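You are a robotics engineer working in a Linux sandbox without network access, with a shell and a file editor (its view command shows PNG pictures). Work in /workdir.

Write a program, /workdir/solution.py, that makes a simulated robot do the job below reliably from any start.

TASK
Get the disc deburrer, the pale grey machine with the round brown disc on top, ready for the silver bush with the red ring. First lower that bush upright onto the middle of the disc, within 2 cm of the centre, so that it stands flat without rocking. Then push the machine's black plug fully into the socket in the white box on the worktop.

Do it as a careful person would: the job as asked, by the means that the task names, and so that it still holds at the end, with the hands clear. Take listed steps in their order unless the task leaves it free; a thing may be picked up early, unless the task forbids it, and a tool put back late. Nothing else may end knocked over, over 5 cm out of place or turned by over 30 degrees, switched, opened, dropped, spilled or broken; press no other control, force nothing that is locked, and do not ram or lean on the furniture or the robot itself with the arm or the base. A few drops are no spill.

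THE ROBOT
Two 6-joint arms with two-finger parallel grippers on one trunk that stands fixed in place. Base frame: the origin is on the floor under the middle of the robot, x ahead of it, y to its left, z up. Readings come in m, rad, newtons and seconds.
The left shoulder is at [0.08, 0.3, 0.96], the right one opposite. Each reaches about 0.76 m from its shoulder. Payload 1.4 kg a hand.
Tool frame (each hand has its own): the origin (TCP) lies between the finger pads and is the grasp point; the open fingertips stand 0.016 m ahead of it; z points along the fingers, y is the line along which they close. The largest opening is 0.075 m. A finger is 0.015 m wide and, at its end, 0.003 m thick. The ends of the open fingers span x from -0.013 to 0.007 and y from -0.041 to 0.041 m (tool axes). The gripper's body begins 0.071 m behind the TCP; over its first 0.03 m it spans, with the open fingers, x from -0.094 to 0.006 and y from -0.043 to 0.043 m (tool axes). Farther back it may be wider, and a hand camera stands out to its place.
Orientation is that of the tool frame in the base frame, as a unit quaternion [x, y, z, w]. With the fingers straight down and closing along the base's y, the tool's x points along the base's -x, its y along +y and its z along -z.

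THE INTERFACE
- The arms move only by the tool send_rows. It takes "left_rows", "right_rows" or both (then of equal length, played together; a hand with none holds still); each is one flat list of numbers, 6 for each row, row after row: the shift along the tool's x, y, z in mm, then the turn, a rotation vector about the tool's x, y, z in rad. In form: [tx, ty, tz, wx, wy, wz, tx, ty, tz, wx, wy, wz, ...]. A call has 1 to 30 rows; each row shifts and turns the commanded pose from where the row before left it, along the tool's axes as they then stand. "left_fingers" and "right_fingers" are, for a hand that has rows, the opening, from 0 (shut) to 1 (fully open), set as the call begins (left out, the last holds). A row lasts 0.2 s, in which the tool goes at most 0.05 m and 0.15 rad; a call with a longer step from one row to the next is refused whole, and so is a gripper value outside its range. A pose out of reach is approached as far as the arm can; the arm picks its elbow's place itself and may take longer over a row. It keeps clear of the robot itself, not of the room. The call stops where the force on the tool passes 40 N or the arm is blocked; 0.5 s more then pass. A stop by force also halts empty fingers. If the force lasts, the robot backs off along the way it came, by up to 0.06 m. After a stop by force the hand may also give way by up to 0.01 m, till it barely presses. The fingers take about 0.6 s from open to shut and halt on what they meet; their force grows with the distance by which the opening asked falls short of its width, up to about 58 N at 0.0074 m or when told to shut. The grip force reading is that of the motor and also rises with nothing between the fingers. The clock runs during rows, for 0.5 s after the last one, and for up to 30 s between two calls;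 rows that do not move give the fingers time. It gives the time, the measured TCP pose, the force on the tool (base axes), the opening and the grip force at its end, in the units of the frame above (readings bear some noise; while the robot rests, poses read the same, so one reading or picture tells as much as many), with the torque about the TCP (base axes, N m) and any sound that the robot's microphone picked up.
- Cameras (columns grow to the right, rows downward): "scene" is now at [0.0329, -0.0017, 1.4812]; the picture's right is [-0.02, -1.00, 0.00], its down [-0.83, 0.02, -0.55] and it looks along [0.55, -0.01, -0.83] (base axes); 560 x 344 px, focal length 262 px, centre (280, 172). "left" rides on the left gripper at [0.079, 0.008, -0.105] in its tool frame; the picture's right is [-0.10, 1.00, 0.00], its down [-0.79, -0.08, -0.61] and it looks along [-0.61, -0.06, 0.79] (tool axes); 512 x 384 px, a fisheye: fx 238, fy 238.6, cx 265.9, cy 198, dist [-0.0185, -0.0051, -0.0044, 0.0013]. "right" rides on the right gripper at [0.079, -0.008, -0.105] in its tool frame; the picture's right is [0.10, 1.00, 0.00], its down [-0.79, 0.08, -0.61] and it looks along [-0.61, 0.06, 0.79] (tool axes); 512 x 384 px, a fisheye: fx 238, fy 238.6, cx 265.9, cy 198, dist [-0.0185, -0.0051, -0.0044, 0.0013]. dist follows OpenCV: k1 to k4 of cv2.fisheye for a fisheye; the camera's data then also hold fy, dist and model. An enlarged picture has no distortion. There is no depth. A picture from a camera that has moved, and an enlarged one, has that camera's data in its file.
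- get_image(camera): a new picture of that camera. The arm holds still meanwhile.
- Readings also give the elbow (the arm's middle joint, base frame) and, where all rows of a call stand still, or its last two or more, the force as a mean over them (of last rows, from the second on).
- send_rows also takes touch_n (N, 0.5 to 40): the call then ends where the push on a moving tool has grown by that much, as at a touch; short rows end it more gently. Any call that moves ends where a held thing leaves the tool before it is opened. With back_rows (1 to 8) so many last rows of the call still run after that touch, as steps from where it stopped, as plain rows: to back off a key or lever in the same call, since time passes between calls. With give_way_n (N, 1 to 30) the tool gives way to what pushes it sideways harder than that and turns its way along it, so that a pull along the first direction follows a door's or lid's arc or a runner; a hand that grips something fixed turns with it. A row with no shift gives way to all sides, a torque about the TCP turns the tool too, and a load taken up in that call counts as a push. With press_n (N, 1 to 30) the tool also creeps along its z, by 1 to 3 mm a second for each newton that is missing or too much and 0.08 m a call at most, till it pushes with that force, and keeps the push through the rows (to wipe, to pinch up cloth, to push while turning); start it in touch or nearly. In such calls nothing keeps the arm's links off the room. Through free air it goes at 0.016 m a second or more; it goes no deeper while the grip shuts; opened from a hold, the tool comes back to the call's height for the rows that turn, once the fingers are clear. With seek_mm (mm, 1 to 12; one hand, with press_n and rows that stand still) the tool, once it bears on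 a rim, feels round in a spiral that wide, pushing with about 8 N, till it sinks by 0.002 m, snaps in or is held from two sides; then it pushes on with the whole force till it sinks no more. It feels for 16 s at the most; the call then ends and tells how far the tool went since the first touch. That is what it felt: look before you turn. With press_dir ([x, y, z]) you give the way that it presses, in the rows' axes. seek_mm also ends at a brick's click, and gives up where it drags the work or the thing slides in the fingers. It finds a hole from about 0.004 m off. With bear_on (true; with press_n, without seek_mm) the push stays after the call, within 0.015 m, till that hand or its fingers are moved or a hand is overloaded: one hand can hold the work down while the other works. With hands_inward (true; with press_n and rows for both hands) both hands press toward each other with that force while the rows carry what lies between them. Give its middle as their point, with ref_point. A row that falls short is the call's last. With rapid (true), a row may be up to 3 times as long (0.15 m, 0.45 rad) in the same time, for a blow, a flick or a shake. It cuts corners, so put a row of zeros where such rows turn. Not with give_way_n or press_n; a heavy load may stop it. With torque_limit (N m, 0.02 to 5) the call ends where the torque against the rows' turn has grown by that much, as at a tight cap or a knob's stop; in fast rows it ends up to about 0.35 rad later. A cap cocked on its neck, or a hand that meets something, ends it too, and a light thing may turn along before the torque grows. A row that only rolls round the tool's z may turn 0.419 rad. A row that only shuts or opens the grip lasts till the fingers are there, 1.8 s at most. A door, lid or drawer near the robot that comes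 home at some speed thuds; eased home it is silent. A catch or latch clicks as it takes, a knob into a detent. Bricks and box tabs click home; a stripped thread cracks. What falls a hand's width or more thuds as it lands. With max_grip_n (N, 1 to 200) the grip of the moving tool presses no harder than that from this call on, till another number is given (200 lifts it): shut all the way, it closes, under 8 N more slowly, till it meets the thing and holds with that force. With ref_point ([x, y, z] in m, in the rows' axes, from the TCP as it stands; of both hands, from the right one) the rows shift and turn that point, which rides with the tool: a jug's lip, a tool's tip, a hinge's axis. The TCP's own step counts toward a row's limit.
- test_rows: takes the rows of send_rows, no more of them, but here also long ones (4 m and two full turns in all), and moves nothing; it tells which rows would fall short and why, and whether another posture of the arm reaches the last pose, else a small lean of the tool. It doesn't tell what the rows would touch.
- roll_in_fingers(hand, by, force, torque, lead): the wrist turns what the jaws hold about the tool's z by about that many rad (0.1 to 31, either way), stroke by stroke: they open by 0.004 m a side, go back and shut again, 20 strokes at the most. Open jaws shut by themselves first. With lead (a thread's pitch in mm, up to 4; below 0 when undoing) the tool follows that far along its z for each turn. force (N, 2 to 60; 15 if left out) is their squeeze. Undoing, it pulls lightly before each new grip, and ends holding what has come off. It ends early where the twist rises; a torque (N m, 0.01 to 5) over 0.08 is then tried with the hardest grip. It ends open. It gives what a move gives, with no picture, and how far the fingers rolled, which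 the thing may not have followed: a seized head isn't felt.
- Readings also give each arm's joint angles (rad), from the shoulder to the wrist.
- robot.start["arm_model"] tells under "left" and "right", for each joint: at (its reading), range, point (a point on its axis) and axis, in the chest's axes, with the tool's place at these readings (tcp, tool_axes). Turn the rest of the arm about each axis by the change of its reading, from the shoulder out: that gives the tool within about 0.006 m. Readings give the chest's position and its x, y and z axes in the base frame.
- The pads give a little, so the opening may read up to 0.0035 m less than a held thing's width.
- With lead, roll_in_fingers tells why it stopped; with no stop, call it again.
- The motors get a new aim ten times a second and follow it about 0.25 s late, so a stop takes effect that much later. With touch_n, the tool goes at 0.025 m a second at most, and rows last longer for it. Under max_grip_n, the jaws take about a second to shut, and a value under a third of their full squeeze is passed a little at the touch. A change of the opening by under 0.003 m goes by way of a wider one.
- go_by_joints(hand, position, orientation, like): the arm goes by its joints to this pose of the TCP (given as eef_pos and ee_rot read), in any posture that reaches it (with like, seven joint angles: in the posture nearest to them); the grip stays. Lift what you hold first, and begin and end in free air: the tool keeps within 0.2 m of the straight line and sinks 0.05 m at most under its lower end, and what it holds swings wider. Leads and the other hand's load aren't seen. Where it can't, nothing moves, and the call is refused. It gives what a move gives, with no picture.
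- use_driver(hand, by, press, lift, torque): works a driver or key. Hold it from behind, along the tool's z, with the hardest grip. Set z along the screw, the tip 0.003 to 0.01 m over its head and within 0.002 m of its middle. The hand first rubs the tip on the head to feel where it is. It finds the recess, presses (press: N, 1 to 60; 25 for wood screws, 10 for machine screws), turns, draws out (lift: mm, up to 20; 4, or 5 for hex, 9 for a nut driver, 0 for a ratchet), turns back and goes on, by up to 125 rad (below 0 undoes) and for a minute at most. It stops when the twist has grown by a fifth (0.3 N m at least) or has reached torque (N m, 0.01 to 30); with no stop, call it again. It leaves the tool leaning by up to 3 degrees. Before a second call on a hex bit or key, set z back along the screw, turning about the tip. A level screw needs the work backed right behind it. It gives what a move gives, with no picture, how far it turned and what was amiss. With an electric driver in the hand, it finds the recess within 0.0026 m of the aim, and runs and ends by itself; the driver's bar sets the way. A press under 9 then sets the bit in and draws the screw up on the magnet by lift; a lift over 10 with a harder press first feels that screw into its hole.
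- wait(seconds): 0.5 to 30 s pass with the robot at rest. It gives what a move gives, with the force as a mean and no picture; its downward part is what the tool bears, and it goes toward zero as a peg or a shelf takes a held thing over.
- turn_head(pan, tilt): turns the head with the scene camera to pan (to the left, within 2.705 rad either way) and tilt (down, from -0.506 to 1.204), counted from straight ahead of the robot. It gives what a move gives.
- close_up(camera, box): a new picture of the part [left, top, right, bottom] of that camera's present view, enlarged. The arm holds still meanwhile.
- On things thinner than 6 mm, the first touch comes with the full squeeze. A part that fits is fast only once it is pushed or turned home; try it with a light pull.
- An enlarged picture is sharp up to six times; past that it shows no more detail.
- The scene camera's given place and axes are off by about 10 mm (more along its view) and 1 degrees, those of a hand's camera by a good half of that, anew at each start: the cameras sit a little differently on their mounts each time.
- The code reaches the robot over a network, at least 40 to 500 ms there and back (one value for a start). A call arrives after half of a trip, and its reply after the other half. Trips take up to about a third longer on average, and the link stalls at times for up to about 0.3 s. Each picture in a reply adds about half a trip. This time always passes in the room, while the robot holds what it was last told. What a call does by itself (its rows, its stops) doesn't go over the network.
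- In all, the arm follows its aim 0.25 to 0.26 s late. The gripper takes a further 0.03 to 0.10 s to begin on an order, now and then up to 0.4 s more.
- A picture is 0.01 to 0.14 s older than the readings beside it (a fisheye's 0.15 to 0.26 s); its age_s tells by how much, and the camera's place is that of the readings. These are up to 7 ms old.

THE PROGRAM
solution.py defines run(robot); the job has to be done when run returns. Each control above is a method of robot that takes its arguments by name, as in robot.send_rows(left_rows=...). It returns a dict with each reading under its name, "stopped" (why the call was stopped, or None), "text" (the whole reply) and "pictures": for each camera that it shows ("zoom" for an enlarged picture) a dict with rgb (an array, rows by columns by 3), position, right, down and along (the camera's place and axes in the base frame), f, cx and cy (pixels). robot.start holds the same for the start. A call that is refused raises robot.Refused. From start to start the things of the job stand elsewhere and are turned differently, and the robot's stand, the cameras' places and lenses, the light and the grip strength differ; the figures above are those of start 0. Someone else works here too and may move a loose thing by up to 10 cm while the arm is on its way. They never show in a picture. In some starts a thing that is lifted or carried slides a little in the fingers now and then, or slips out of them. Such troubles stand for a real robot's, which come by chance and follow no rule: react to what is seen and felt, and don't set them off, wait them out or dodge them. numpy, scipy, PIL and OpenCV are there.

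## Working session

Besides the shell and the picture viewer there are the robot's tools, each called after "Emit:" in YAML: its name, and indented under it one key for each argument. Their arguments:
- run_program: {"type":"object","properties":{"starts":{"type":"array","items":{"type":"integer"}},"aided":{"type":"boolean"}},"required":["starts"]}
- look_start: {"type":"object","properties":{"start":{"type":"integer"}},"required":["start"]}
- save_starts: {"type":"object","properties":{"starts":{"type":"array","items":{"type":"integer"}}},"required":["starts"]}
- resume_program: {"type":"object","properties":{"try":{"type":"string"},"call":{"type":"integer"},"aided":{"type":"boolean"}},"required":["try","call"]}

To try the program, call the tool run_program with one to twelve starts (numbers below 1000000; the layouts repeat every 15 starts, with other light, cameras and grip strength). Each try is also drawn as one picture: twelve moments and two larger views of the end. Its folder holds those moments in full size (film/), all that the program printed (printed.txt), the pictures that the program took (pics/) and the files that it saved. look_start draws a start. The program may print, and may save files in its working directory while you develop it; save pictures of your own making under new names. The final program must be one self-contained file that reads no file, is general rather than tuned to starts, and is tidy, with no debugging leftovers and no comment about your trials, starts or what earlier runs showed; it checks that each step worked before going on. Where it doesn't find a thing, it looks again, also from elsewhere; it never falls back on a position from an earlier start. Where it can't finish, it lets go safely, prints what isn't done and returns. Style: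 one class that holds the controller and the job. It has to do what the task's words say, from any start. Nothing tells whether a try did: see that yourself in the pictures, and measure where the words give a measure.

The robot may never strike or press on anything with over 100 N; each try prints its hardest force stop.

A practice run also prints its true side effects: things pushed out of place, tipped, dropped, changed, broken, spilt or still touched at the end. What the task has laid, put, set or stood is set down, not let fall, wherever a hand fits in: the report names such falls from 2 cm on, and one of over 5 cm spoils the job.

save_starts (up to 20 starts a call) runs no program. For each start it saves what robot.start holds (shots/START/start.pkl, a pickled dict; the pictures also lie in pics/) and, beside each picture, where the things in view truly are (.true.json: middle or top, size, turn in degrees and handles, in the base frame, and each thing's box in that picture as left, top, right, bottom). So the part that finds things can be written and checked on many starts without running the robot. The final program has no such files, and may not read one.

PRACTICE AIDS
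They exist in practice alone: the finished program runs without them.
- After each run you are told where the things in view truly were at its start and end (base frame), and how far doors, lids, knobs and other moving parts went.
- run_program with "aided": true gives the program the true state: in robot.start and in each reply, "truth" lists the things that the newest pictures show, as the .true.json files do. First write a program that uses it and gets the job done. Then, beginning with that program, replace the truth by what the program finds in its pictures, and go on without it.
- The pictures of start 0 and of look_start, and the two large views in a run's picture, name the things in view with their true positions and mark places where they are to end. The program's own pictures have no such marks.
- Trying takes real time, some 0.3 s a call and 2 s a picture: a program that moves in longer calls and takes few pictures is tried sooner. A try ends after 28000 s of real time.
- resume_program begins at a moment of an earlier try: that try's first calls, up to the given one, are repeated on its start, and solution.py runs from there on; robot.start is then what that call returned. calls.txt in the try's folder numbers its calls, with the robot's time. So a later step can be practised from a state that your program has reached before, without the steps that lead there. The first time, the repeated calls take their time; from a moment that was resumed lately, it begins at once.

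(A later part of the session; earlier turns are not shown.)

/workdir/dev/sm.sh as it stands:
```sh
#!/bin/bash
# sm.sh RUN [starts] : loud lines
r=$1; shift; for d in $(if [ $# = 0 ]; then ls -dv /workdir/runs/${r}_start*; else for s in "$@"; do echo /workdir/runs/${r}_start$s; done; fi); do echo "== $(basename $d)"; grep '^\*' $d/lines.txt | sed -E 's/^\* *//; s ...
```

Emit:
run_program:
  starts: [45,46,50,53,54,55,56,58,59,23,26,29]
  aided: true

```text
start 45: the program ran to its end; ended at 257 s after 142 calls; force stops 0; side effects: none; picture: runs/076_start45/film.png
truly, at the start (base frame, m): red-ringed short bush middle [0.512, 0.123, 0.899], turned 118.0 degrees; abrasive disc middle [0.597, 0.0, 0.961], turned to 0.0 degrees (shut 0.0, open 360.0); disc deburrer plug middle [0.632, -0.117, 0.891], turned -1.0 degrees; socket middle [0.557, -0.147, 0.898], turned 90.0 degrees; reject bin middle [0.64, 0.26, 0.915], turned 90.0 degrees; disc deburrer cord middle [0.642, -0.142, 0.889]; suction head middle [0.595, -0.53, 0.89], turned 90.0 degrees; vent button middle [0.595, -0.53, 0.922], slid to -0.0 (shut 0.0, open 0.003); machined bush middle [0.8, -0.142, 0.902], turned 90.0 degrees; finished part carrier middle [0.8, -0.11, 0.876], turned 90.0 degrees
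truly, at the end (base frame, m): red-ringed short bush middle [0.593, -0.001, 0.995], turned 118.0 degrees; abrasive disc middle [0.597, 0.0, 0.961], turned to 0.1 degrees (shut 0.0, open 360.0); disc deburrer plug middle [0.557, -0.147, 0.912], turned 90.0 degrees; socket middle [0.557, -0.147, 0.898], turned 90.0 degrees; reject bin middle [0.64, 0.26, 0.915], turned 90.0 degrees; disc deburrer cord middle [0.629, -0.134, 0.902]; vent button middle [0.595, -0.53, 0.922], slid to -0.0 (shut 0.0, open 0.003); suction head middle [0.595, -0.53, 0.89], turned 90.0 degrees
truly, parts that move: abrasive disc turns from 0 (shut) to 360 (open) degrees: 0 at the start, 0 to 0.1 on the way, 0.1 at the end; vent button slides from 0 (shut) to 3 (open) mm: -0 at the start, -0 to -0 on the way, -0 at the end

start 46: the program ran to its end; ended at 336 s after 159 calls; force stops 0; side effects: none; picture: runs/076_start46/film.png
truly, at the start (base frame, m): red-ringed short bush middle [0.561, 0.149, 0.899], turned 23.0 degrees; abrasive disc middle [0.647, 0.0, 0.961], turned to 0.0 degrees (shut 0.0, open 360.0); disc deburrer plug middle [0.68, -0.16, 0.891], turned -9.0 degrees; socket middle [0.607, -0.147, 0.898], turned 90.0 degrees; reject bin middle [0.69, 0.26, 0.915], turned 90.0 degrees; disc deburrer cord middle [0.689, -0.145, 0.889]; suction head middle [0.645, -0.53, 0.89], turned 90.0 degrees; vent button middle [0.645, -0.53, 0.922], slid to -0.0 (shut 0.0, open 0.003)
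truly, at the end (base frame, m): red-ringed short bush middle [0.644, -0.002, 0.995], turned 12.0 degrees; abrasive disc middle [0.647, 0.0, 0.961], turned to 0.1 degrees (shut 0.0, open 360.0); disc deburrer plug middle [0.607, -0.147, 0.912], turned 90.0 degrees; socket middle [0.607, -0.147, 0.898], turned 90.0 degrees; reject bin middle [0.69, 0.26, 0.915], turned 90.0 degrees; disc deburrer cord middle [0.666, -0.121, 0.904]; vent button middle [0.645, -0.53, 0.922], slid to -0.0 (shut 0.0, open 0.003); suction head middle [0.645, -0.53, 0.89], turned 90.0 degrees
truly, parts that move: abrasive disc turns from 0 (shut) to 360 (open) degrees: 0 at the start, 0 to 0.1 on the way, 0.1 at the end; vent button slides from 0 (shut) to 3 (open) mm: -0 at the start, -0 to -0 on the way, -0 at the end; parts scale tare button slides from 0 (shut) to 2 (open) mm: -0 at the start, -0 to -0 on the way, -0 at the end

start 50: the program ran to its end; ended at 1289 s after 641 calls; force stops 0; side effects: none; picture: runs/076_start50/film.png
truly, at the start (base frame, m): red-ringed short bush middle [0.561, 0.119, 0.899], turned -80.0 degrees; abrasive disc middle [0.647, 0.0, 0.961], turned to 0.0 degrees (shut 0.0, open 360.0); disc deburrer plug middle [0.688, -0.166, 0.891], turned -129.0 degrees; socket middle [0.607, -0.147, 0.898], turned 90.0 degrees; reject bin middle [0.69, 0.26, 0.915], turned 90.0 degrees; disc deburrer cord middle [0.665, -0.113, 0.901]; suction head middle [0.645, -0.53, 0.89], turned 90.0 degrees; vent button middle [0.645, -0.53, 0.922], slid to -0.0 (shut 0.0, open 0.003)
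truly, at the end (base frame, m): red-ringed short bush middle [0.645, 0.001, 0.995], turned -83.0 degrees; abrasive disc middle [0.647, 0.0, 0.961], turned to 0.0 degrees (shut 0.0, open 360.0); disc deburrer plug middle [0.607, -0.147, 0.912], turned 90.0 degrees; socket middle [0.607, -0.147, 0.898], turned 90.0 degrees; reject bin middle [0.69, 0.26, 0.915], turned 90.0 degrees; disc deburrer cord middle [0.673, -0.118, 0.911]; suction head middle [0.645, -0.53, 0.89], turned 90.0 degrees
truly, parts that move: abrasive disc turns from 0 (shut) to 360 (open) degrees: 0 at the start, 0 to 0 on the way, 0 at the end; vent button slides from 0 (shut) to 3 (open) mm: -0 at the start, -0 to -0 on the way, -0 at the end; deburrer power button slides from 0 (shut) to 3 (open) mm: -0 at the start, -0 to -0 on the way, -0 at the end

start 53: the program ran to its end; ended at 292 s after 162 calls; force stops 0; side effects: none; picture: runs/076_start53/film.png
truly, at the start (base frame, m): red-ringed short bush middle [0.485, 0.13, 0.899], turned 33.0 degrees; abrasive disc middle [0.547, 0.0, 0.961], turned to 0.0 degrees (shut 0.0, open 360.0); disc deburrer plug middle [0.592, -0.152, 0.892], turned -133.0 degrees; socket middle [0.507, -0.147, 0.898], turned 90.0 degrees; disc deburrer cord middle [0.59, -0.129, 0.891]; suction head middle [0.545, -0.53, 0.89], turned 90.0 degrees; vent button middle [0.545, -0.53, 0.922], slid to -0.0 (shut 0.0, open 0.003); reject bin middle [0.59, 0.26, 0.915], turned 90.0 degrees; machined bush middle [0.75, -0.142, 0.902], turned 90.0 degrees; finished part carrier middle [0.75, -0.11, 0.876], turned 90.0 degrees; square cover plate middle [0.826, -0.31, 0.871], turned 86.0 degrees; square cover plate middle [0.828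, -0.415, 0.871], turned 91.0 degrees; black nest plate middle [0.449, -0.737, 0.8], turned 90.0 degrees; machined bush middle [0.818, -0.142, 0.902], turned 90.0 degrees
truly, at the end (base frame, m): red-ringed short bush middle [0.546, -0.002, 0.995], turned 33.0 degrees; abrasive disc middle [0.547, 0.0, 0.961], turned to -0.1 degrees (shut 0.0, open 360.0); disc deburrer plug middle [0.507, -0.147, 0.912], turned 90.0 degrees; socket middle [0.507, -0.147, 0.898], turned 90.0 degrees; reject bin middle [0.59, 0.26, 0.915], turned 90.0 degrees; vent button middle [0.545, -0.53, 0.922], slid to -0.0 (shut 0.0, open 0.003); disc deburrer cord middle [0.574, -0.137, 0.899]; suction head middle [0.545, -0.53, 0.89], turned 90.0 degrees; machined bush middle [0.75, -0.142, 0.902], turned 90.0 degrees; finished part carrier middle [0.75, -0.11, 0.876], turned 90.0 degrees; lid middle [0.83, 0.27, 0.933], turned 90.0 degrees
truly, parts that move: abrasive disc turns from 0 (shut) to 360 (open) degrees: 0 at the start, -0.1 to 0 on the way, -0.1 at the end; vent button slides from 0 (shut) to 3 (open) mm: -0 at the start, -0 to -0 on the way, -0 at the end; parts scale tare button slides from 0 (shut) to 2 (open) mm: -0 at the start, -0 to -0 on the way, -0 at the end

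start 54: the program ran to its end; ended at 327 s after 146 calls; force stops 0; side effects: none; picture: runs/076_start54/film.png
truly, at the start (base frame, m): red-ringed short bush middle [0.541, 0.029, 0.899], turned 176.0 degrees; abrasive disc middle [0.597, -0.1, 0.961], turned to 0.0 degrees (shut 0.0, open 360.0); disc deburrer plug middle [0.66, -0.245, 0.891], turned -27.0 degrees; socket middle [0.557, -0.247, 0.898], turned 90.0 degrees; disc deburrer cord middle [0.649, -0.238, 0.887]; reject bin middle [0.64, 0.16, 0.915], turned 90.0 degrees; suction head middle [0.595, -0.63, 0.89], turned 90.0 degrees; vent button middle [0.595, -0.63, 0.922], slid to -0.0 (shut 0.0, open 0.003); machined bush middle [0.8, -0.242, 0.902], turned 90.0 degrees; finished part carrier middle [0.8, -0.21, 0.876], turned 90.0 degrees
truly, at the end (base frame, m): red-ringed short bush middle [0.594, -0.1, 0.995], turned 171.0 degrees; abrasive disc middle [0.597, -0.1, 0.961], turned to -0.0 degrees (shut 0.0, open 360.0); disc deburrer plug middle [0.557, -0.247, 0.912], turned 90.0 degrees; socket middle [0.557, -0.247, 0.898], turned 90.0 degrees; disc deburrer cord middle [0.617, -0.222, 0.904]; reject bin middle [0.64, 0.16, 0.915], turned 90.0 degrees; vent button middle [0.595, -0.63, 0.922], slid to -0.0 (shut 0.0, open 0.003); suction head middle [0.595, -0.63, 0.89], turned 90.0 degrees; machined bush middle [0.8, -0.242, 0.902], turned 90.0 degrees
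truly, parts that move: abrasive disc turns from 0 (shut) to 360 (open) degrees: 0 at the start, 0 to 0 on the way, -0 at the end; vent button slides from 0 (shut) to 3 (open) mm: -0 at the start, -0 to -0 on the way, -0 at the end; parts scale tare button slides from 0 (shut) to 2 (open) mm: -0 at the start, -0 to -0 on the way, -0 at the end

start 55: the program ran to its end; ended at 299 s after 172 calls; force stops 0; side effects: none; picture: runs/076_start55/film.png
truly, at the start (base frame, m): red-ringed short bush middle [0.524, 0.077, 0.899], turned 143.0 degrees; abrasive disc middle [0.547, -0.05, 0.961], turned to 0.0 degrees (shut 0.0, open 360.0); disc deburrer plug middle [0.599, -0.232, 0.891], turned 114.0 degrees; socket middle [0.507, -0.197, 0.898], turned 90.0 degrees; disc deburrer cord middle [0.617, -0.189, 0.887]; reject bin middle [0.59, 0.21, 0.915], turned 90.0 degrees; suction head middle [0.545, -0.58, 0.89], turned 90.0 degrees; vent button middle [0.545, -0.58, 0.922], slid to -0.0 (shut 0.0, open 0.003); machined bush middle [0.75, -0.192, 0.902], turned 90.0 degrees; finished part carrier middle [0.75, -0.16, 0.876], turned 90.0 degrees; square cover plate middle [0.826, -0.36, 0.871], turned 86.0 degrees; machined bush middle [0.818, -0.192, 0.902], turned 90.0 degrees
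truly, at the end (base frame, m): red-ringed short bush middle [0.545, -0.051, 0.995], turned 148.0 degrees; abrasive disc middle [0.547, -0.05, 0.961], turned to 1.3 degrees (shut 0.0, open 360.0); disc deburrer plug middle [0.507, -0.197, 0.912], turned 90.0 degrees; socket middle [0.507, -0.197, 0.898], turned 90.0 degrees; disc deburrer cord middle [0.572, -0.181, 0.896]; reject bin middle [0.59, 0.21, 0.915], turned 90.0 degrees; vent button middle [0.545, -0.58, 0.922], slid to -0.0 (shut 0.0, open 0.003); suction head middle [0.545, -0.58, 0.89], turned 90.0 degrees; machined bush middle [0.75, -0.192, 0.902], turned 90.0 degrees; finished part carrier middle [0.75, -0.16, 0.876], turned 90.0 degrees
truly, parts that move: abrasive disc turns from 0 (shut) to 360 (open) degrees: 0 at the start, 0 to 1.3 on the way, 1.3 at the end; vent button slides from 0 (shut) to 3 (open) mm: -0 at the start, -0 to -0 on the way, -0 at the end; parts scale tare button slides from 0 (shut) to 2 (open) mm: -0 at the start, -0 to -0 on the way, -0 at the end

start 56: the program ran to its end; ended at 1186 s after 416 calls; force stops 0; side effects: deburrer plug was not pressed home; picture: runs/076_start56/film.png
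truly, at the start (base frame, m): red-ringed short bush middle [0.511, 0.219, 0.899], turned 3.0 degrees; abrasive disc middle [0.597, 0.0, 0.961], turned to 0.0 degrees (shut 0.0, open 360.0); disc deburrer plug middle [0.666, -0.121, 0.891], turned -148.0 degrees; socket middle [0.557, -0.147, 0.898], turned 90.0 degrees; reject bin middle [0.64, 0.26, 0.915], turned 90.0 degrees; suction head middle [0.595, -0.53, 0.89], turned 90.0 degrees; vent button middle [0.595, -0.53, 0.922], slid to -0.0 (shut 0.0, open 0.003); disc deburrer cord middle [0.642, -0.119, 0.892]; machined bush middle [0.8, -0.142, 0.902], turned 90.0 degrees; finished part carrier middle [0.8, -0.11, 0.876], turned 90.0 degrees
truly, at the end (base frame, m): red-ringed short bush middle [0.598, -0.002, 0.995], turned 5.0 degrees; abrasive disc middle [0.597, 0.0, 0.961], turned to 2.1 degrees (shut 0.0, open 360.0); disc deburrer plug middle [0.717, -0.11, 0.896], turned 173.0 degrees; socket middle [0.557, -0.147, 0.898], turned 90.0 degrees; disc deburrer cord middle [0.661, -0.127, 0.898]; suction head middle [0.595, -0.53, 0.89], turned 90.0 degrees; reject bin middle [0.643, 0.26, 0.915], turned 90.0 degrees; machined bush middle [0.839, -0.141, 0.902], turned 89.0 degrees; square cover plate middle [0.876, -0.31, 0.871], turned 86.0 degrees; finished part carrier middle [0.842, -0.108, 0.876], turned 87.0 degrees; square cover plate middle [0.878, -0.415, 0.871], turned 91.0 degrees; machined bush middle [0.906, -0.144, 0.902], turned 88.0 degrees; machined bush middle [0.91, -0.079, 0.902], turned 88.0 degrees
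truly, parts that move: abrasive disc turns from 0 (shut) to 360 (open) degrees: 0 at the start, 0 to 2.1 on the way, 2.1 at the end; vent button slides from 0 (shut) to 3 (open) mm: -0 at the start, -0 to -0 on the way, -0 at the end; parts scale tare button slides from 0 (shut) to 2 (open) mm: -0 at the start, -0 to -0 on the way, -0 at the end; deburrer power button slides from 0 (shut) to 3 (open) mm: -0 at the start, -0 to -0 on the way, -0 at the end
the plug is not in its socket

start 58: the program ran to its end; ended at 524 s after 245 calls; force stops 1, the hardest at 40 N; side effects: none; picture: runs/076_start58/film.png
truly, at the start (base frame, m): red-ringed short bush middle [0.568, 0.098, 0.899], turned 152.0 degrees; abrasive disc middle [0.647, -0.05, 0.961], turned to 0.0 degrees (shut 0.0, open 360.0); disc deburrer plug middle [0.713, -0.201, 0.891], turned 3.0 degrees; socket middle [0.607, -0.197, 0.898], turned 90.0 degrees; reject bin middle [0.69, 0.21, 0.915], turned 90.0 degrees; disc deburrer cord middle [0.709, -0.199, 0.887]; suction head middle [0.645, -0.58, 0.89], turned 90.0 degrees; vent button middle [0.645, -0.58, 0.922], slid to -0.0 (shut 0.0, open 0.003)
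truly, at the end (base frame, m): red-ringed short bush middle [0.644, -0.051, 0.995], turned 123.0 degrees; abrasive disc middle [0.647, -0.05, 0.961], turned to 0.1 degrees (shut 0.0, open 360.0); disc deburrer plug middle [0.607, -0.197, 0.912], turned 90.0 degrees; socket middle [0.607, -0.197, 0.898], turned 90.0 degrees; reject bin middle [0.69, 0.21, 0.915], turned 90.0 degrees; disc deburrer cord middle [0.672, -0.177, 0.893]; vent button middle [0.645, -0.58, 0.922], slid to -0.0 (shut 0.0, open 0.003); suction head middle [0.645, -0.58, 0.89], turned 90.0 degrees
truly, parts that move: abrasive disc turns from 0 (shut) to 360 (open) degrees: 0 at the start, 0 to 0.1 on the way, 0.1 at the end; vent button slides from 0 (shut) to 3 (open) mm: -0 at the start, -0 to -0 on the way, -0 at the end; parts scale tare button slides from 0 (shut) to 2 (open) mm: -0 at the start, -0 to -0 on the way, -0 at the end

start 59: the program ran to its end; ended at 505 s after 218 calls; force stops 0; side effects: none; picture: runs/076_start59/film.png
truly, at the start (base frame, m): red-ringed short bush middle [0.5, 0.163, 0.899], turned 71.0 degrees; abrasive disc middle [0.547, 0.0, 0.961], turned to 0.0 degrees (shut 0.0, open 360.0); disc deburrer plug middle [0.594, -0.179, 0.891], turned -77.0 degrees; socket middle [0.507, -0.147, 0.898], turned 90.0 degrees; disc deburrer cord middle [0.583, -0.143, 0.89]; suction head middle [0.545, -0.53, 0.89], turned 90.0 degrees; vent button middle [0.545, -0.53, 0.922], slid to -0.0 (shut 0.0, open 0.003); reject bin middle [0.59, 0.26, 0.915], turned 90.0 degrees; machined bush middle [0.75, -0.142, 0.902], turned 90.0 degrees; finished part carrier middle [0.75, -0.11, 0.876], turned 90.0 degrees; square cover plate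 middle [0.826, -0.31, 0.871], turned 86.0 degrees; square cover plate middle [0.828, -0.415, 0.871], turned 91.0 degrees; machined bush middle [0.818, -0.142, 0.902], turned 90.0 degrees; black nest plate middle [0.449, -0.737, 0.8], turned 90.0 degrees
truly, at the end (base frame, m): red-ringed short bush middle [0.541, -0.004, 0.995], turned 72.0 degrees; abrasive disc middle [0.547, 0.0, 0.961], turned to -0.5 degrees (shut 0.0, open 360.0); disc deburrer plug middle [0.507, -0.147, 0.912], turned 90.0 degrees; socket middle [0.507, -0.147, 0.898], turned 90.0 degrees; reject bin middle [0.59, 0.26, 0.915], turned 90.0 degrees; disc deburrer cord middle [0.575, -0.134, 0.903]; vent button middle [0.545, -0.53, 0.922], slid to -0.0 (shut 0.0, open 0.003); suction head middle [0.545, -0.53, 0.89], turned 90.0 degrees; machined bush middle [0.75, -0.142, 0.902], turned 90.0 degrees; finished part carrier middle [0.75, -0.11, 0.876], turned 90.0 degrees; lid middle [0.83, 0.27, 0.933], turned 90.0 degrees
truly, parts that move: abrasive disc turns from 0 (shut) to 360 (open) degrees: 0 at the start, -0.5 to 0 on the way, -0.5 at the end; vent button slides from 0 (shut) to 3 (open) mm: -0 at the start, -0 to -0 on the way, -0 at the end; parts scale tare button slides from 0 (shut) to 2 (open) mm: -0 at the start, -0 to -0 on the way, -0 at the end

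start 23: the program ran to its end; ended at 385 s after 169 calls; force stops 0; side effects: none; picture: runs/076_start23/film.png
truly, at the start (base frame, m): red-ringed short bush middle [0.485, 0.13, 0.899], turned 33.0 degrees; abrasive disc middle [0.547, 0.0, 0.961], turned to 0.0 degrees (shut 0.0, open 360.0); disc deburrer plug middle [0.592, -0.152, 0.892], turned -133.0 degrees; socket middle [0.507, -0.147, 0.898], turned 90.0 degrees; disc deburrer cord middle [0.59, -0.129, 0.891]; suction head middle [0.545, -0.53, 0.89], turned 90.0 degrees; vent button middle [0.545, -0.53, 0.922], slid to -0.0 (shut 0.0, open 0.003); reject bin middle [0.59, 0.26, 0.915], turned 90.0 degrees; machined bush middle [0.75, -0.142, 0.902], turned 90.0 degrees; finished part carrier middle [0.75, -0.11, 0.876], turned 90.0 degrees; square cover plate middle [0.826, -0.31, 0.871], turned 86.0 degrees; square cover plate middle [0.828, -0.415, 0.871], turned 91.0 degrees; black nest plate middle [0.449, -0.737, 0.8], turned 90.0 degrees; machined bush middle [0.818, -0.142, 0.902], turned 90.0 degrees
truly, at the end (base frame, m): red-ringed short bush middle [0.544, 0.001, 0.995], turned 33.0 degrees; abrasive disc middle [0.547, 0.0, 0.961], turned to 0.0 degrees (shut 0.0, open 360.0); disc deburrer plug middle [0.507, -0.147, 0.912], turned 90.0 degrees; socket middle [0.507, -0.147, 0.898], turned 90.0 degrees; reject bin middle [0.59, 0.26, 0.915], turned 90.0 degrees; disc deburrer cord middle [0.578, -0.134, 0.904]; suction head middle [0.545, -0.53, 0.89], turned 90.0 degrees; machined bush middle [0.75, -0.142, 0.902], turned 90.0 degrees; square cover plate middle [0.826, -0.31, 0.871], turned 86.0 degrees; finished part carrier middle [0.75, -0.11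, 0.876], turned 90.0 degrees; square cover plate middle [0.828, -0.415, 0.871], turned 91.0 degrees; machined bush middle [0.818, -0.142, 0.902], turned 90.0 degrees; machined bush middle [0.818, -0.077, 0.902], turned 90.0 degrees; lid middle [0.83, 0.27, 0.933], turned 90.0 degrees
truly, parts that move: abrasive disc turns from 0 (shut) to 360 (open) degrees: 0 at the start, 0 to 0 on the way, 0 at the end; vent button slides from 0 (shut) to 3 (open) mm: -0 at the start, -0 to -0 on the way, -0 at the end
the plug is not to be seen

start 26: the program ran to its end; ended at 171 s after 105 calls; force stops 0; side effects: bush tipped; picture: runs/076_start26/film.png
truly, at the start (base frame, m): red-ringed short bush middle [0.511, 0.219, 0.899], turned 3.0 degrees; abrasive disc middle [0.597, 0.0, 0.961], turned to 0.0 degrees (shut 0.0, open 360.0); disc deburrer plug middle [0.666, -0.121, 0.891], turned -148.0 degrees; socket middle [0.557, -0.147, 0.898], turned 90.0 degrees; reject bin middle [0.64, 0.26, 0.915], turned 90.0 degrees; disc deburrer cord middle [0.642, -0.119, 0.892]; suction head middle [0.595, -0.53, 0.89], turned 90.0 degrees; vent button middle [0.595, -0.53, 0.922], slid to -0.0 (shut 0.0, open 0.003); machined bush middle [0.8, -0.142, 0.902], turned 90.0 degrees; finished part carrier middle [0.8, -0.11, 0.876], turned 90.0 degrees
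truly, at the end (base frame, m): red-ringed short bush middle [0.794, -0.079, 0.898], turned 58.0 degrees; abrasive disc middle [0.597, 0.0, 0.961], turned to 1.6 degrees (shut 0.0, open 360.0); disc deburrer plug middle [0.666, -0.121, 0.891], turned -148.0 degrees; socket middle [0.557, -0.147, 0.898], turned 90.0 degrees; disc deburrer cord middle [0.642, -0.119, 0.892]; suction head middle [0.595, -0.53, 0.89], turned 90.0 degrees; vent button middle [0.595, -0.53, 0.922], slid to -0.0 (shut 0.0, open 0.003); reject bin middle [0.64, 0.26, 0.915], turned 90.0 degrees; machined bush middle [0.8, -0.143, 0.902], turned 89.0 degrees; finished part carrier middle [0.8, -0.11, 0.876], turned 90.0 degrees
truly, parts that move: abrasive disc turns from 0 (shut) to 360 (open) degrees: 0 at the start, 0 to 1.8 on the way, 1.6 at the end; vent button slides from 0 (shut) to 3 (open) mm: -0 at the start, -0 to -0 on the way, -0 at the end; parts scale tare button slides from 0 (shut) to 2 (open) mm: -0 at the start, -0 to -0 on the way, -0 at the end
the bush is not to be seen

start 29: the program ran to its end; ended at 447 s after 228 calls; force stops 0; side effects: none; picture: runs/076_start29/film.png
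truly, at the start (base frame, m): red-ringed short bush middle [0.5, 0.163, 0.899], turned 71.0 degrees; abrasive disc middle [0.547, 0.0, 0.961], turned to 0.0 degrees (shut 0.0, open 360.0); disc deburrer plug middle [0.594, -0.179, 0.891], turned -77.0 degrees; socket middle [0.507, -0.147, 0.898], turned 90.0 degrees; disc deburrer cord middle [0.583, -0.143, 0.89]; suction head middle [0.545, -0.53, 0.89], turned 90.0 degrees; vent button middle [0.545, -0.53, 0.922], slid to -0.0 (shut 0.0, open 0.003); reject bin middle [0.59, 0.26, 0.915], turned 90.0 degrees; machined bush middle [0.75, -0.142, 0.902], turned 90.0 degrees; finished part carrier middle [0.75, -0.11, 0.876], turned 90.0 degrees; square cover plate middle [0.826, -0.31, 0.871], turned 86.0 degrees; square cover plate middle [0.828, -0.415, 0.871], turned 91.0 degrees; black nest plate middle [0.449, -0.737, 0.8], turned 90.0 degrees; machined bush middle [0.818, -0.142, 0.902], turned 90.0 degrees
truly, at the end (base frame, m): red-ringed short bush middle [0.543, 0.0, 0.995], turned 68.0 degrees; abrasive disc middle [0.547, 0.0, 0.961], turned to 0.0 degrees (shut 0.0, open 360.0); disc deburrer plug middle [0.507, -0.147, 0.912], turned 90.0 degrees; socket middle [0.507, -0.147, 0.898], turned 90.0 degrees; reject bin middle [0.59, 0.26, 0.915], turned 90.0 degrees; disc deburrer cord middle [0.575, -0.134, 0.904]; vent button middle [0.545, -0.53, 0.922], slid to -0.0 (shut 0.0, open 0.003); suction head middle [0.545, -0.53, 0.89], turned 90.0 degrees; machined bush middle [0.75, -0.142, 0.902], turned 90.0 degrees
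truly, parts that move: abrasive disc turns from 0 (shut) to 360 (open) degrees: 0 at the start, 0 to 0 on the way, 0 at the end; vent button slides from 0 (shut) to 3 (open) mm: -0 at the start, -0 to -0 on the way, -0 at the end; parts scale tare button slides from 0 (shut) to 2 (open) mm: -0 at the start, -0 to -0 on the way, -0 at the end
```

```bash
cd /workdir/dev; mkdir -p old/v76; cp p?.py old/v76/; cp ../solution.py old/sol076.py; W=130 bash sm.sh 076 26 56; W=130 bash sm.sh 076 23 | tail -14
```

```text
== 076_start26
13 bush from head [-85.2 219.6 -96.5] T [-86 219 29] yaw 3 tilt 0
13 plan bush 0.33 [np.float64(0.025), np.int64(0), np.int64(55)]
28 bush width 33.9 T [-86 218 29] yaw 2 tilt 0
31 in hand [-8.1 -0.3 0.2 0.7 5 -0.1] 0.0339 T [-80 217 154] yaw 2 tilt 2
38 in hand [0.6 -0.4 0.2 -0.6 -0.8 0 ] 0.0338 T [-7 -12 155] yaw 0 tilt 4
43 low T [-6 -13 126] yaw 0 tilt 3
47 down [0.5 -0.1 6.6 -0.3 -0.4 -0 ] T [-6 -14 126] yaw 0 tilt 4
53 bush from head [-3.3 -14.1 0 ] T [-4 -14 125] yaw 0 tilt 0
53 plan bush 0.42 [np.float64(0.025), np.int64(-20), np.int64(65)]
71 bush width 33.9 T [-4 -13 125] yaw 0 tilt 1
74 in hand [-0.5 1.4 -0.1 1.1 2.4 -0 ] 0.0339 T [2 -16 152] yaw 1 tilt 2
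80 in hand [-0.1 0.2 -0.2 -0 0.4 -0 ] 0.0339 T [-8 -9 177] yaw 1 tilt 1
82 left False the held thing left the tool; the commanded pose is now []
85 low T [197 -79 28] yaw 58 tilt 95
85 failed 0 T [197 -79 28] yaw 58 tilt 95
105 GAVE UP the bush is not to be seen
== 076_start56
13 bush from head [-86.4 219.7 -97 ] T [-86 219 29] yaw 3 tilt 0
13 plan bush 0.33 [np.float64(0.025), np.int64(0), np.int64(55)]
32 bush width 33.6 T [-86 218 29] yaw 3 tilt 0
33 left True None ['heard: thud']
35 failed 0 T [-77 293 18] yaw -14 tilt 90
41 bush from head [-84.8 265.8 -80.3] T [-77 293 18] yaw -14 tilt 90
41 plan righting 1.32 [np.float64(77.06863150764407), np.int64(0), np.int64(30), np.int64(-15)]
41 plan turning 1.51 [np.float64(53.06863150764407), np.int64(-24), np.int64(55), np.int64(0)]
56 arc 25 0.0255 T [-76 282 28] yaw -10 tilt 66
59 arc 45 0.0255 T [-78 271 32] yaw -8 tilt 47
60 arc 62 0.0255 T [-82 260 34] yaw -7 tilt 35
62 arc 76 0.0255 T [-81 249 34] yaw -6 tilt 34
66 arc 88 0.0255 T [-84 240 34] yaw -6 tilt 29
66 failed 0.0255 T [-84 240 34] yaw -6 tilt 29
72 bush from head [-82.2 212 -97.1] T [-82 211 29] yaw 2 tilt 0
72 plan bush 0.33 [np.float64(0.025), np.int64(0), np.int64(55)]
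87 bush width 33.9 T [-82 210 29] yaw 2 tilt 0
90 in hand [-3.8 -1.2 0.1 0.3 5.1 0 ] 0.0339 T [-77 209 153] yaw 2 tilt 2
97 in hand [1 -0.4 -0.4 -0.5 -1.2 0.1] 0.0339 T [-3 -8 161] yaw 6 tilt 5
102 low T [1 -2 130] yaw 5 tilt 3
106 down [0.2 -0.1 -0.9 0.2 0.6 -0.3] T [0 -2 126] yaw 5 tilt 3
112 bush from head [3.3 -1.7 -0.3] T [1 -2 125] yaw 5 tilt 0
125 plan e 121 kind (0, -32) lean 30 yaw 0 roll 10 az 122 open 55 slant 0.7 cost 6.59 [3.4 25.7 5.4]
132 plan e 122 kind (0, -32) lean 25 yaw 0 roll 5 az 123 open 56 slant 0.6 cost 5.53 [4 26.4 6.3]
146 at [2.8 0.6 3.6] T [132 49 -18] yaw -125 tilt 50
149 width 0 for 42.7 T [135 54 -17] yaw -126 tilt 45
150 open T [130 48 -18] yaw -127 tilt 49
158 sunk -0 T [127 45 -18] yaw -131 tilt 46
158 plan e 148 kind (270, 0) lean 40 yaw 6 roll 5 az 68 open 61 slant 0.6 cost 5.59 [21.6 -0 9.2]
164 plan e 149 kind (270, 0) lean 40 yaw 6 roll 10 az 67 open 62 slant 0.6 cost 5.85 [21.6 -0 9.2]
173 open T [129 47 -18] yaw -126 tilt 47
181 sunk -0 T [129 47 -18] yaw -126 tilt 47
181 plan e 152 kind (270, 0) lean 40 yaw 6 roll 5 az 73 open 58 slant 0.6 cost 6.33 [21.6 -0 9.2]
188 plan e 155 kind (270, 0) lean 45 yaw 6 roll 5 az 76 open 61 slant 0.6 cost 6.23 [21.5 -0 10.3]
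196 open T [130 48 -18] yaw -127 tilt 47
211 sunk -0 T [130 48 -18] yaw -126 tilt 47
211 plan e 144 kind (-53, 0) lean 45 yaw 0 roll 15 az 83 open 75 slant 0.6 cost 5.18 [5.1 3.8 10.3]
219 open T [130 48 -18] yaw -126 tilt 47
234 sunk -0 T [130 48 -18] yaw -126 tilt 47
234 plan e 155 kind (270, 0) lean 40 yaw 6 roll 15 az 70 open 67 slant 0.6 cost 7.04 [21.6 -0 9.2]
241 plan e 155 kind (270, 0) lean 40 yaw 6 roll 10 az 73 open 65 slant 0.6 cost 6.85 [21.6 -0 9.2]
255 short [1.8 1.7 8.2] T [133 51 -18] yaw -121 tilt 49
258 open T [132 50 -18] yaw -122 tilt 48
273 sunk -0 T [132 50 -18] yaw -122 tilt 48
273 plan e 157 kind (270, 0) lean 40 yaw 6 roll 15 az 71 open 67 slant 0.6 cost 7.35 [21.6 -0 9.2]
279 plan e 161 kind (270, 0) lean 40 yaw 6 roll 15 az 75 open 67 slant 0.6 cost 7.41 [21.6 -0 9.2]
292 short [-0.2 0.5 6.3] T [135 54 -18] yaw -117 tilt 51
295 open T [132 50 -18] yaw -124 tilt 48
310 sunk -0 T [132 49 -18] yaw -122 tilt 48
310 plan e 154 kind (270, 0) lean 35 yaw 6 roll 15 az 68 open 67 slant 0.6 cost 7.47 [22.3 -0 9.5]
318 plan e 161 kind (270, 0) lean 40 yaw 6 roll 15 az 76 open 67 slant 0.6 cost 8.20 [21.6 -0 9.2]
334 at [1.2 -0.1 5.1] T [134 52 -18] yaw -118 tilt 50
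337 width 3.6 for 39.4 T [152 63 -12] yaw -169 tilt 92
338 open T [175 53 -14] yaw 179 tilt 90
353 sunk -0 T [163 38 -12] yaw 172 tilt 90
353 plan e 114 kind (0, 0) lean -10 yaw -12 roll 5 az 77 open 61 slant 0.3 cost 10.60 [-0 4.8 9.5]
360 plan e 115 kind (0, 0) lean -10 yaw -12 roll 5 az 78 open 61 slant 0.3 cost 10.46 [-0 4.8 9.5]
369 open T [161 43 -10] yaw 176 tilt 96
384 sunk -0 T [160 40 -13] yaw 175 tilt 90
384 plan e 116 kind (0, 0) lean -10 yaw -6 roll 5 az 80 open 54 slant 0.4 cost 11.15 [-0 4.8 9.5]
392 plan e 117 kind (0, 0) lean -10 yaw -6 roll 5 az 81 open 54 slant 0.4 cost 11.16 [-0 4.8 9.5]
401 open T [161 45 -11] yaw -173 tilt 94
416 sunk -0 T [160 37 -13] yaw 173 tilt 90
416 GAVE UP the plug is not in its socket
73 plan e 136 kind (-53, 0) lean 50 yaw -0 roll 5 az 84 open 71 slant 0 cost 3.15 [4.6 3.5 13.6]
89 at [-0.3 -0.8 -3.2] T [85 -5 -17] yaw -133 tilt 5
92 width 53.1 for 52.8 T [83 -5 -16] yaw -134 tilt 5
97 seating 0.52 resting 1.29
119 aimed [0.5 -0.5 5 ] T [0 1 28] yaw 90 tilt 1
126 slid [0.2 -0.9 -7.1] T [0 0 16] yaw 90 tilt 1
133 pushed [0.1 0.1 -11.9] sunk 11.9 elbow 1.17 T [0 0 9] yaw 90 tilt 1
134 open T [0 0 9] yaw 90 tilt 1
140 sunk 12.9 T [0 0 9] yaw 91 tilt 1
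148 tip [-2.6 0.3 24.8] T [0 0 7] yaw 90 tilt 0
149 right True None ['heard: snap']
149 pressed [-4.6, -1.4, 27.3] [-5.9 -0.2 9.3] T [0 0 3] yaw 90 tilt 0
151 open T [0 0 3] yaw 90 tilt 0
169 GAVE UP the plug is not to be seen
```

```bash
cd /workdir/dev; sed -n 8,32p ../runs/076_start26/lines.txt | cut -c1-140; grep -h "bearings left" ../runs/076_*/lines.txt | awk '{print $5,$6,$7}' | tr '\n' ';'; echo; tail -22 ../runs/076_start23/lines.txt | cut -c1-140; cat lp.py show.py
```

```text
  22  31.8 settle left 2.2 1 [ 1.  -0.3  1.9  0.  -0.2  0.2] lead [-2.7  0.9 -6.4  0.2  1.  -0.4]
  24  33.0 bush 0.70 1.00
  24  33.0 bush shift [2.1 0.9 0.4] tilt 1.6 TRUE [-86. 219.  29.] yaw 3.0 tilt 0
  24  33.0 settle left 2.1 0 [-1.1 -1.2  1.3  0.  -0.2  0.2] lead [-2.7  0.9 -6.2  0.2  1.  -0.4]
  25  35.2 settle left 4.2 1 [-0.6  0.1  4.2  0.2  0.3  0.1] lead [-2.1  0.8 -5.6  0.   0.7 -0.5]
  27  37.5 settle left 0.6 2 [-0.3 -0.5 -0.  -0.1  0.4 -0.1] lead [-1.7  1.6 -4.1  0.1  0.  -0.2]
* 28  39.2 bush width 33.9 TRUE [-86. 218.  29.] yaw 2.0 tilt 0
  31  43.8 bush 0.80 0.84
* 31  43.8 in hand [-8.1 -0.3  0.2  0.7  5.  -0.1] 0.0339 TRUE [-80. 217. 154.] yaw 2.0 tilt 2
  35  55.3 settle left 1.6 2 [-1.   0.6 -1.1  0.5  0.6  0. ] lead [ 1.8 -2.3  4.4 -0.8 -1.1  0.4]
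  37  56.5 bearings left False 0.62 0.79 [0. 0. 0. 0. 0. 0.]
  38  56.5 bush 0.83 0.84
* 38  56.5 in hand [ 0.6 -0.4  0.2 -0.6 -0.8  0. ] 0.0338 TRUE [ -7. -12. 155.] yaw 0.0 tilt 4
  40  63.5 settle left 4.2 1 [ 0.6  0.3  4.1 -0.1 -0.3  0.1] lead [ 1.2 -0.1 18.8 -1.4 -2.   0.3]
  43  67.0 settle left 2.3 3 [ 0.4  0.   2.2 -0.2 -0.2  0. ] lead [ 1.6 -1.7 13.2 -1.2 -1.9  0.1]
* 43  67.0 low TRUE [ -6. -13. 126.] yaw 0.0 tilt 3
* 47  72.0 down [ 0.5 -0.1  6.6 -0.3 -0.4 -0. ] TRUE [ -6. -14. 126.] yaw 0.0 tilt 4
  52  83.3 bearings left True 0.74 1.00 [-0.5 -1.9 -0.1  0.   0.  -0.2]
* 53  83.3 bush from head [ -3.3 -14.1   0. ] TRUE [ -4. -14. 125.] yaw 0.0 tilt 0
* 53  83.3 plan bush 0.42 [np.float64(0.025), np.int64(-20), np.int64(65)]
  56  94.0 settle left 1.3 1 [ 0.9 -0.1  1.   0.  -0.1 -0.2] lead [ 0.2 -2.5 -1.6 -0.2 -0.   0.3]
  58  95.6 bush 0.74 1.00
  58  95.6 bush shift [6.2 9.6 6.4] tilt 2.3 TRUE [ -4. -14. 125.] yaw 0.0 tilt 0
  60  98.3 settle left 2.5 2 [ 0.5  0.5 -2.4  0.   0.2  0.4] lead [-0.2  0.4  1.7  0.   0.  -0.3]
  61 100.2 settle left 2.3 0 [ 1.  -0.5  2.   0.1  0.4  0.4] lead [-0.9  0.4 -2.1 -0.1 -0.4 -0.4]
True 0.82 0.95;True 0.78 1.00;True 0.73 1.00;True 0.80 1.00;False 0.62 0.79;True 0.74 1.00;True 0.82 0.81;True 0.81 1.00;True 0.79 1.00;True 0.77 1.00;True 0.84 1.00;True 0.83 1.00;True 0.77 0.91;True 0.76 1.00;True 0.82 1.00;True 0.76 1.00;True 0.74 1.00;True 0.78 1.00;True 0.77 0.81;True 0.70 1.00;True 0.76 1.00;True 0.68 1.00;True 0.73 1.00;True 0.81 0.94;True 0.76 1.00;True 0.74 1.00;True 0.77 1.00;True 0.77 1.00;True 0.70 1.00;True 0.80 1.00;True 0.83 1.00;True 0.69 0.93;True 0.74 1.00;True 0.82 1.00;True 0.82 1.00;True 0.82 1.00;True 0.77 0.89;True 0.73 1.00;True 0.85 1.00;True 0.78 1.00;True 0.75 1.00;True 0.78 1.00;True 0.77 0.78;True 0.71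 1.00;
 131 294.1 bearings right True 0.57 0.28 [ 0.1 -1.5  3.5  0.  -0.2 -0. ]
 133 294.1 plug pushed 0.87 0.20 w21 [0.2 0.  9. ] yaw 89 tilt 1 TRUE [0. 0. 9.] yaw 90.0 tilt 1
 133 294.1 held [ 0.2 -0.  -0.4  0.6  0.6  0.2] 0.0525
*133 294.1 pushed [  0.1   0.1 -11.9] sunk 11.9 elbow 1.17 TRUE [0. 0. 9.] yaw 90.0 tilt 1
*134 300.0 open TRUE [0. 0. 9.] yaw 90.0 tilt 1
 138 310.1 bearings right True 0.84 0.45 [-4.6  1.3 -5.4  0.2  1.2 -0.5]
 140 310.1 plug left 0.77 0.80 w54 [-0.5 -0.   8.9] yaw 90 tilt 2 TRUE [0. 0. 9.] yaw 91.0 tilt 1
*140 310.1 sunk 12.9 TRUE [0. 0. 9.] yaw 91.0 tilt 1
 142 322.9 settle right 2.2 1 [-0.3 -0.5  2.1 -0.1  0.5 -0.1] lead [ 0.4 -1.3 -0.8 -0.4 -0.3 -0.5]
 144 324.6 bearings right True 0.72 0.47 [ 0.2 -0.   1.   0.1 -0.2  0. ]
 145 327.3 settle right 1.1 1 [ 0.1 -0.2 -1.  -0.1  0.6 -0.1] lead [ 0.2 -1.   2.9 -0.2 -0.9 -0.4]
*148 332.2 tip [-2.6  0.3 24.8] TRUE [0. 0. 7.] yaw 90.0 tilt 0
*149 334.0 SEND right True None ['heard: snap']
*149 334.0 pressed [-4.6, -1.4, 27.3] [-5.9 -0.2  9.3] TRUE [0. 0. 3.] yaw 90.0 tilt 0
*151 340.4 open TRUE [0. 0. 3.] yaw 90.0 tilt 0
 155 349.8 bearings right False 0.69 0.10 [0. 0. 0. 0. 0. 0.]
 157 349.8 plug left 0.74 0.65 w39 [-4.   0.8  6.4] yaw 89 tilt 5 TRUE [0. 0. 3.] yaw 90.0 tilt 0
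 160 361.4 bearings right False 0.34 0.90 [0. 0. 0. 0. 0. 0.]
 163 368.3 bearings right False 0.41 0.89 [0. 0. 0. 0. 0. 0.]
 166 377.3 bearings right False 0.39 0.89 [0. 0. 0. 0. 0. 0.]
 169 383.9 bearings right False 0.43 0.91 [0. 0. 0. 0. 0. 0.]
*169 383.9 GAVE UP the plug is not to be seen
# lp.py RUN tag,tag : indices of pictures with these tags
exec(open('/workdir/dev/show.py').read().split("if __name__")[0])
ims=[]; size=int(sys.argv[1])
for spec in sys.argv[2:]:
    d,_,sel=spec.partition('@'); L=load(d); tags,_,sl=sel.partition('@')
    ks=sorted({e['pic'] for e in L['log'] if e['tag'] in tags.split(',') and e['fn'] in ('find_plug','snap')})
    if sl: ks=eval('ks[%s]'%sl)
    ims+=[picture(L,k,size,marks=os.environ.get('M','1')=='1') for k in ks]
tile(ims,max(1,min(len(ims),1320//size)),'/workdir/dev/t.png')
# show.py run_dir [fn substr] [first:last] : tiles the logged fits
exec(open('/workdir/dev/dv.py').read())
import glob
SH=dict(find_socket='socket_outline',find_machine='machine_outline',find_bush='bush_outline',find_plug='plug_outline',find_held_plug='held_outline')
def load(d): return pickle.load(open(glob.glob('/workdir/runs/'+d)[0]+'/log.pkl','rb'))
def camof(L,e):
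    c=e['cam']; R=axes(c['pose'])
    cam=camera(dict(rgb=L['pics'][e['pic']],right=R[:,0],down=R[:,1],along=R[:,2],position=at(c['pose']),f=c['f'],cx=c['centre'][0],cy=c['centre'][1])); cam['screens']=[cuboid(*b) if isinstance(b,tuple) else b for b in c['screens']]; return cam
def picture(L,k,size=360,marks=True):
    rgb=L['pics'][k]; im=gam(rgb,0.7).copy(); txt=''
    for e in L['log']:
        if e['pic']!=k: continue
        o=e['out']; o=o[0][0] if isinstance(o,tuple) else o
        txt=txt or '%d t%.0f %s'%(k,e['t'],e['tag'])
        if o and o['pose'] is not None:
            txt+=' %s%.2f'%(e['fn'][5],o['score'])
            _,uv,_,_,_,w,_=seen_as(camof(L,e),globals()[SH[e['fn']]],o['pose'])
            for q in uv[w>0]*marks: cv2.circle(im,tuple(int(round(x*16)) for x in q),16,(0,255,0) if e['fn'] in('find_socket','find_machine') else (255,0,255),-1,cv2.LINE_AA,4)
    if rgb.shape[0]!=344: im=im[::-1,::-1]
    im=cv2.resize(im,None,fx=size/im.shape[1],fy=size/im.shape[1],interpolation=cv2.INTER_AREA).copy()
    cv2.putText(im,txt,(3,14),0,0.45,(0,0,0),3); cv2.putText(im,txt,(3,14),0,0.45,(255,255,0),1)
    return im
if __name__=='__main__':
    ims=[]; size=int(sys.argv[1])
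    for spec in sys.argv[2:]:
        d,_,sel=spec.partition('@'); L=load(d); ks=list(range(len(L['pics'])))
        if sel: ks=eval('ks[%s]'%sel) if ':' in sel else [ks[int(i)] for i in sel.split(',')]
        ims+=[picture(L,k,size) for k in ks]
    tile(ims,max(1,min(len(ims),1300//size)),'/workdir/dev/t.png')
```

```bash
cd /workdir/dev; W=120 bash sm.sh 076 50 | sed -n '9,200p'
```

```text
50 bush from head [-0 1.4 -0.1] T [-2 1 125] yaw -83 tilt 0
64 plan e 140 kind (270, 0) lean 50 yaw 0 roll 0 az 52 open 52 slant 0 cost 6.74 [24 -0 12.5]
71 plan e 141 kind (221, 0) lean 45 yaw 0 roll 0 az 3 open 72 slant 0.1 cost 6.73 [2.9 -3.3 11.4]
78 plan e 141 kind (221, 0) lean 45 yaw -0 roll 0 az 4 open 72 slant 0 cost 6.61 [2.9 -3.3 11.4]
91 at [-0.1 0.3 -1.9] T [81 -19 -18] yaw -129 tilt 1
94 width 52.4 for 52.6 T [81 -19 -17] yaw -129 tilt 1
99 seating 157.34 resting 2.48
112 stand T [76 -61 -31] yaw -153 tilt 2
113 open T [73 -62 -34] yaw -146 tilt 13
122 sunk 0 T [73 -62 -34] yaw -146 tilt 13
122 plan e 122 kind (0, -32) lean 35 yaw -18 roll 15 az 100 open 68 slant 0.7 cost 7.88 [0.8 6.4 1.3]
129 plan e 123 kind (0, -32) lean 35 yaw -18 roll 15 az 100 open 68 slant 0.7 cost 7.69 [0.8 6.4 1.3]
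143 at [0.5 -0.1 -1 ] T [73 -62 -34] yaw -146 tilt 13
146 width 52.2 for 42.7 T [73 -62 -34] yaw -146 tilt 13
151 seating 43.03 resting 431.10
165 stand T [76 -69 -4] yaw -166 tilt 7
166 open T [76 -47 -18] yaw -137 tilt 2
175 sunk -0 T [76 -47 -18] yaw -137 tilt 2
175 plan e 133 kind (0, -32) lean 35 yaw -18 roll 10 az 114 open 66 slant 0.7 cost 7.72 [2.8 11.5 4.5]
182 plan e 133 kind (0, -32) lean 35 yaw -18 roll 10 az 114 open 66 slant 0.7 cost 7.68 [2.8 11.5 4.5]
192 at [-0.9 0 1.2] T [76 -47 -18] yaw -137 tilt 2
195 width 41.2 for 42.7 T [70 -43 -18] yaw -145 tilt 12
196 right False the held thing left the tool; the commanded pose is n []
201 open T [81 -46 -18] yaw -133 tilt 1
209 sunk -0 T [81 -46 -18] yaw -133 tilt 1
209 plan e 136 kind (0, -32) lean 30 yaw -18 roll 10 az 118 open 60 slant 0.7 cost 11.00 [4.1 -1.8 6.6]
216 plan e 137 kind (0, -32) lean 30 yaw -18 roll 10 az 118 open 60 slant 0.7 cost 10.66 [4.1 -1.8 6.6]
226 at [0.7 0.6 -1.2] T [81 -46 -18] yaw -133 tilt 1
229 width 41.4 for 42.7 T [82 -47 -17] yaw -140 tilt 9
230 right False the held thing left the tool; the commanded pose is n []
235 open T [72 -63 -35] yaw -147 tilt 13
243 sunk 0 T [72 -63 -35] yaw -147 tilt 13
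243 plan e 120 kind (0, -32) lean 35 yaw -18 roll 10 az 97 open 69 slant 0.6 cost 7.15 [2.3 5.9 3.7]
251 plan e 121 kind (0, -32) lean 35 yaw -18 roll 10 az 97 open 69 slant 0.6 cost 6.96 [3.8 5.4 6 ]
266 at [0.2 1.4 -0.4] T [72 -63 -35] yaw -147 tilt 13
269 width 43 for 42.7 T [71 -63 -36] yaw -157 tilt 16
274 seating 13.84 resting 1.09
289 stand T [73 -62 -29] yaw -166 tilt 2
290 open T [71 -62 -36] yaw -151 tilt 12
298 sunk 0 T [71 -62 -36] yaw -151 tilt 12
298 plan e 117 kind (0, -32) lean 35 yaw -18 roll 5 az 95 open 70 slant 0.5 cost 6.93 [2.6 8.7 4.1]
306 plan e 117 kind (0, -32) lean 35 yaw -18 roll 5 az 94 open 70 slant 0.7 cost 6.33 [2.3 5.9 3.7]
318 at [-0 0.6 -0.2] T [71 -62 -36] yaw -151 tilt 12
321 width 43 for 42.7 T [72 -63 -37] yaw -163 tilt 18
326 seating 3.87 resting 1.04
351 aimed [0.2 -0.7 8.2] T [-1 -2 30] yaw 91 tilt 12
353 slid [-0.8 0 6.3] T [-2 -3 30] yaw 90 tilt 12
359 pushed [-5.5 -1.6 1.5] sunk 0.9 elbow 0.42 T [-6 -3 23] yaw 91 tilt 9
365 slid [-3.1 -3.5 4.4] T [-6 -4 26] yaw 91 tilt 9
371 pushed [-8.6 -2.7 0.4] sunk 0 elbow 0.41 T [-9 -4 22] yaw 90 tilt 9
377 slid [-4.6 -4.2 3.1] T [-8 -5 25] yaw 91 tilt 9
383 pushed [-7.9 -3.1 0.5] sunk 0 elbow 0.43 T [-9 -4 22] yaw 90 tilt 8
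389 slid [-4.4 -3.8 2.7] T [-8 -5 25] yaw 91 tilt 9
395 pushed [-10.2 -3.2 0.5] sunk 0 elbow 0.38 T [-9 -5 22] yaw 90 tilt 8
410 aimed [-3.7 -3.3 4.1] T [-6 -4 26] yaw 91 tilt 10
412 slid [-5.1 -2.2 1.7] T [-6 -4 25] yaw 90 tilt 10
418 pushed [-7.9 -2.1 0.7] sunk 0 elbow 0.44 T [-8 -4 22] yaw 90 tilt 9
424 slid [-4 -4 4] T [-6 -4 26] yaw 91 tilt 8
430 pushed [-8.4 -2.3 1.1] sunk 0 elbow 0.39 T [-7 -4 22] yaw 91 tilt 7
436 slid [-4.8 -3.6 3.2] T [-7 -5 25] yaw 91 tilt 8
442 pushed [-10.2 -3 1.7] sunk 0 elbow 0.39 T [-8 -5 23] yaw 90 tilt 8
447 slid [-5.6 -4.9 4 ] T [-7 -5 25] yaw 91 tilt 8
453 pushed [-9.6 -3.4 1.3] sunk 0 elbow 0.41 T [-8 -5 22] yaw 91 tilt 7
468 aimed [-3 -2.6 4.2] T [-4 -4 26] yaw 91 tilt 9
471 slid [-3.8 -2.1 1.8] T [-5 -4 25] yaw 91 tilt 8
477 pushed [-6 -2 0.7] sunk 0 elbow 0.43 T [-6 -4 22] yaw 91 tilt 8
483 slid [-3.2 -2.9 4.1] T [-5 -5 26] yaw 91 tilt 9
489 pushed [-5.8 -3.2 2.2] sunk -1.4 elbow 0.44 T [-6 -4 24] yaw 91 tilt 8
495 slid [-3.6 -2.7 3.1] T [-6 -5 25] yaw 91 tilt 8
501 pushed [-6.7 -2.7 0.4] sunk 0 elbow 0.44 T [-7 -4 22] yaw 91 tilt 7
507 slid [-4.1 -3.7 3.1] T [-6 -5 25] yaw 91 tilt 8
513 pushed [-7.6 -3.5 1.5] sunk -0 elbow 0.41 T [-7 -5 23] yaw 91 tilt 7
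532 stand T [73 -59 -32] yaw -166 tilt 3
533 open T [73 -64 -37] yaw -168 tilt 25
541 sunk 0 T [63 -63 -42] yaw -179 tilt 28
541 plan e 91 kind (0, 0) lean 20 yaw -12 roll 15 az 74 open 67 slant 0.4 cost 5.15 [-0 7.8 10.7]
549 plan e 92 kind (0, 0) lean 20 yaw -18 roll 15 az 70 open 63 slant 0.3 cost 6.25 [-0 11.6 9.3]
564 at [1.5 0.9 1.4] T [63 -63 -42] yaw -179 tilt 28
567 width 37.3 for 35.4 T [66 -68 -42] yaw 164 tilt 30
572 seating 2.17 resting 5.21
594 aimed [0 -0.8 3 ] T [2 -2 24] yaw 93 tilt 2
602 slid [-2.2 0.1 -3.3] T [0 0 19] yaw 92 tilt 1
608 pushed [-2.2 -0 -2.2] sunk 3.7 elbow 0.56 T [0 0 19] yaw 92 tilt 1
614 pushed [-0.1 0.6 -6.6] sunk 6.7 elbow 0.46 T [0 0 15] yaw 91 tilt 1
615 open T [-1 0 15] yaw 90 tilt 3
621 sunk 7.4 T [-1 0 15] yaw 90 tilt 3
629 tip [-2.3 1.4 27.4] T [-1 0 9] yaw 90 tilt 2
630 right False the arm was blocked ['heard: snap']
630 pressed [-6.8, -4.0, 1.8] [5.1 1.9 24.9] T [0 0 3] yaw 90 tilt 0
632 open T [0 0 3] yaw 90 tilt 0
638 sunk 20.4 T [0 0 3] yaw 90 tilt 0
638 DONE T [0 0 3] yaw 90 tilt 0
```

```bash
cd /workdir/dev; export OMP_NUM_THREADS=1; python3 show.py 320 '076_start23@-9:' '076_start26@8:11'
```

```text
(no output)
```

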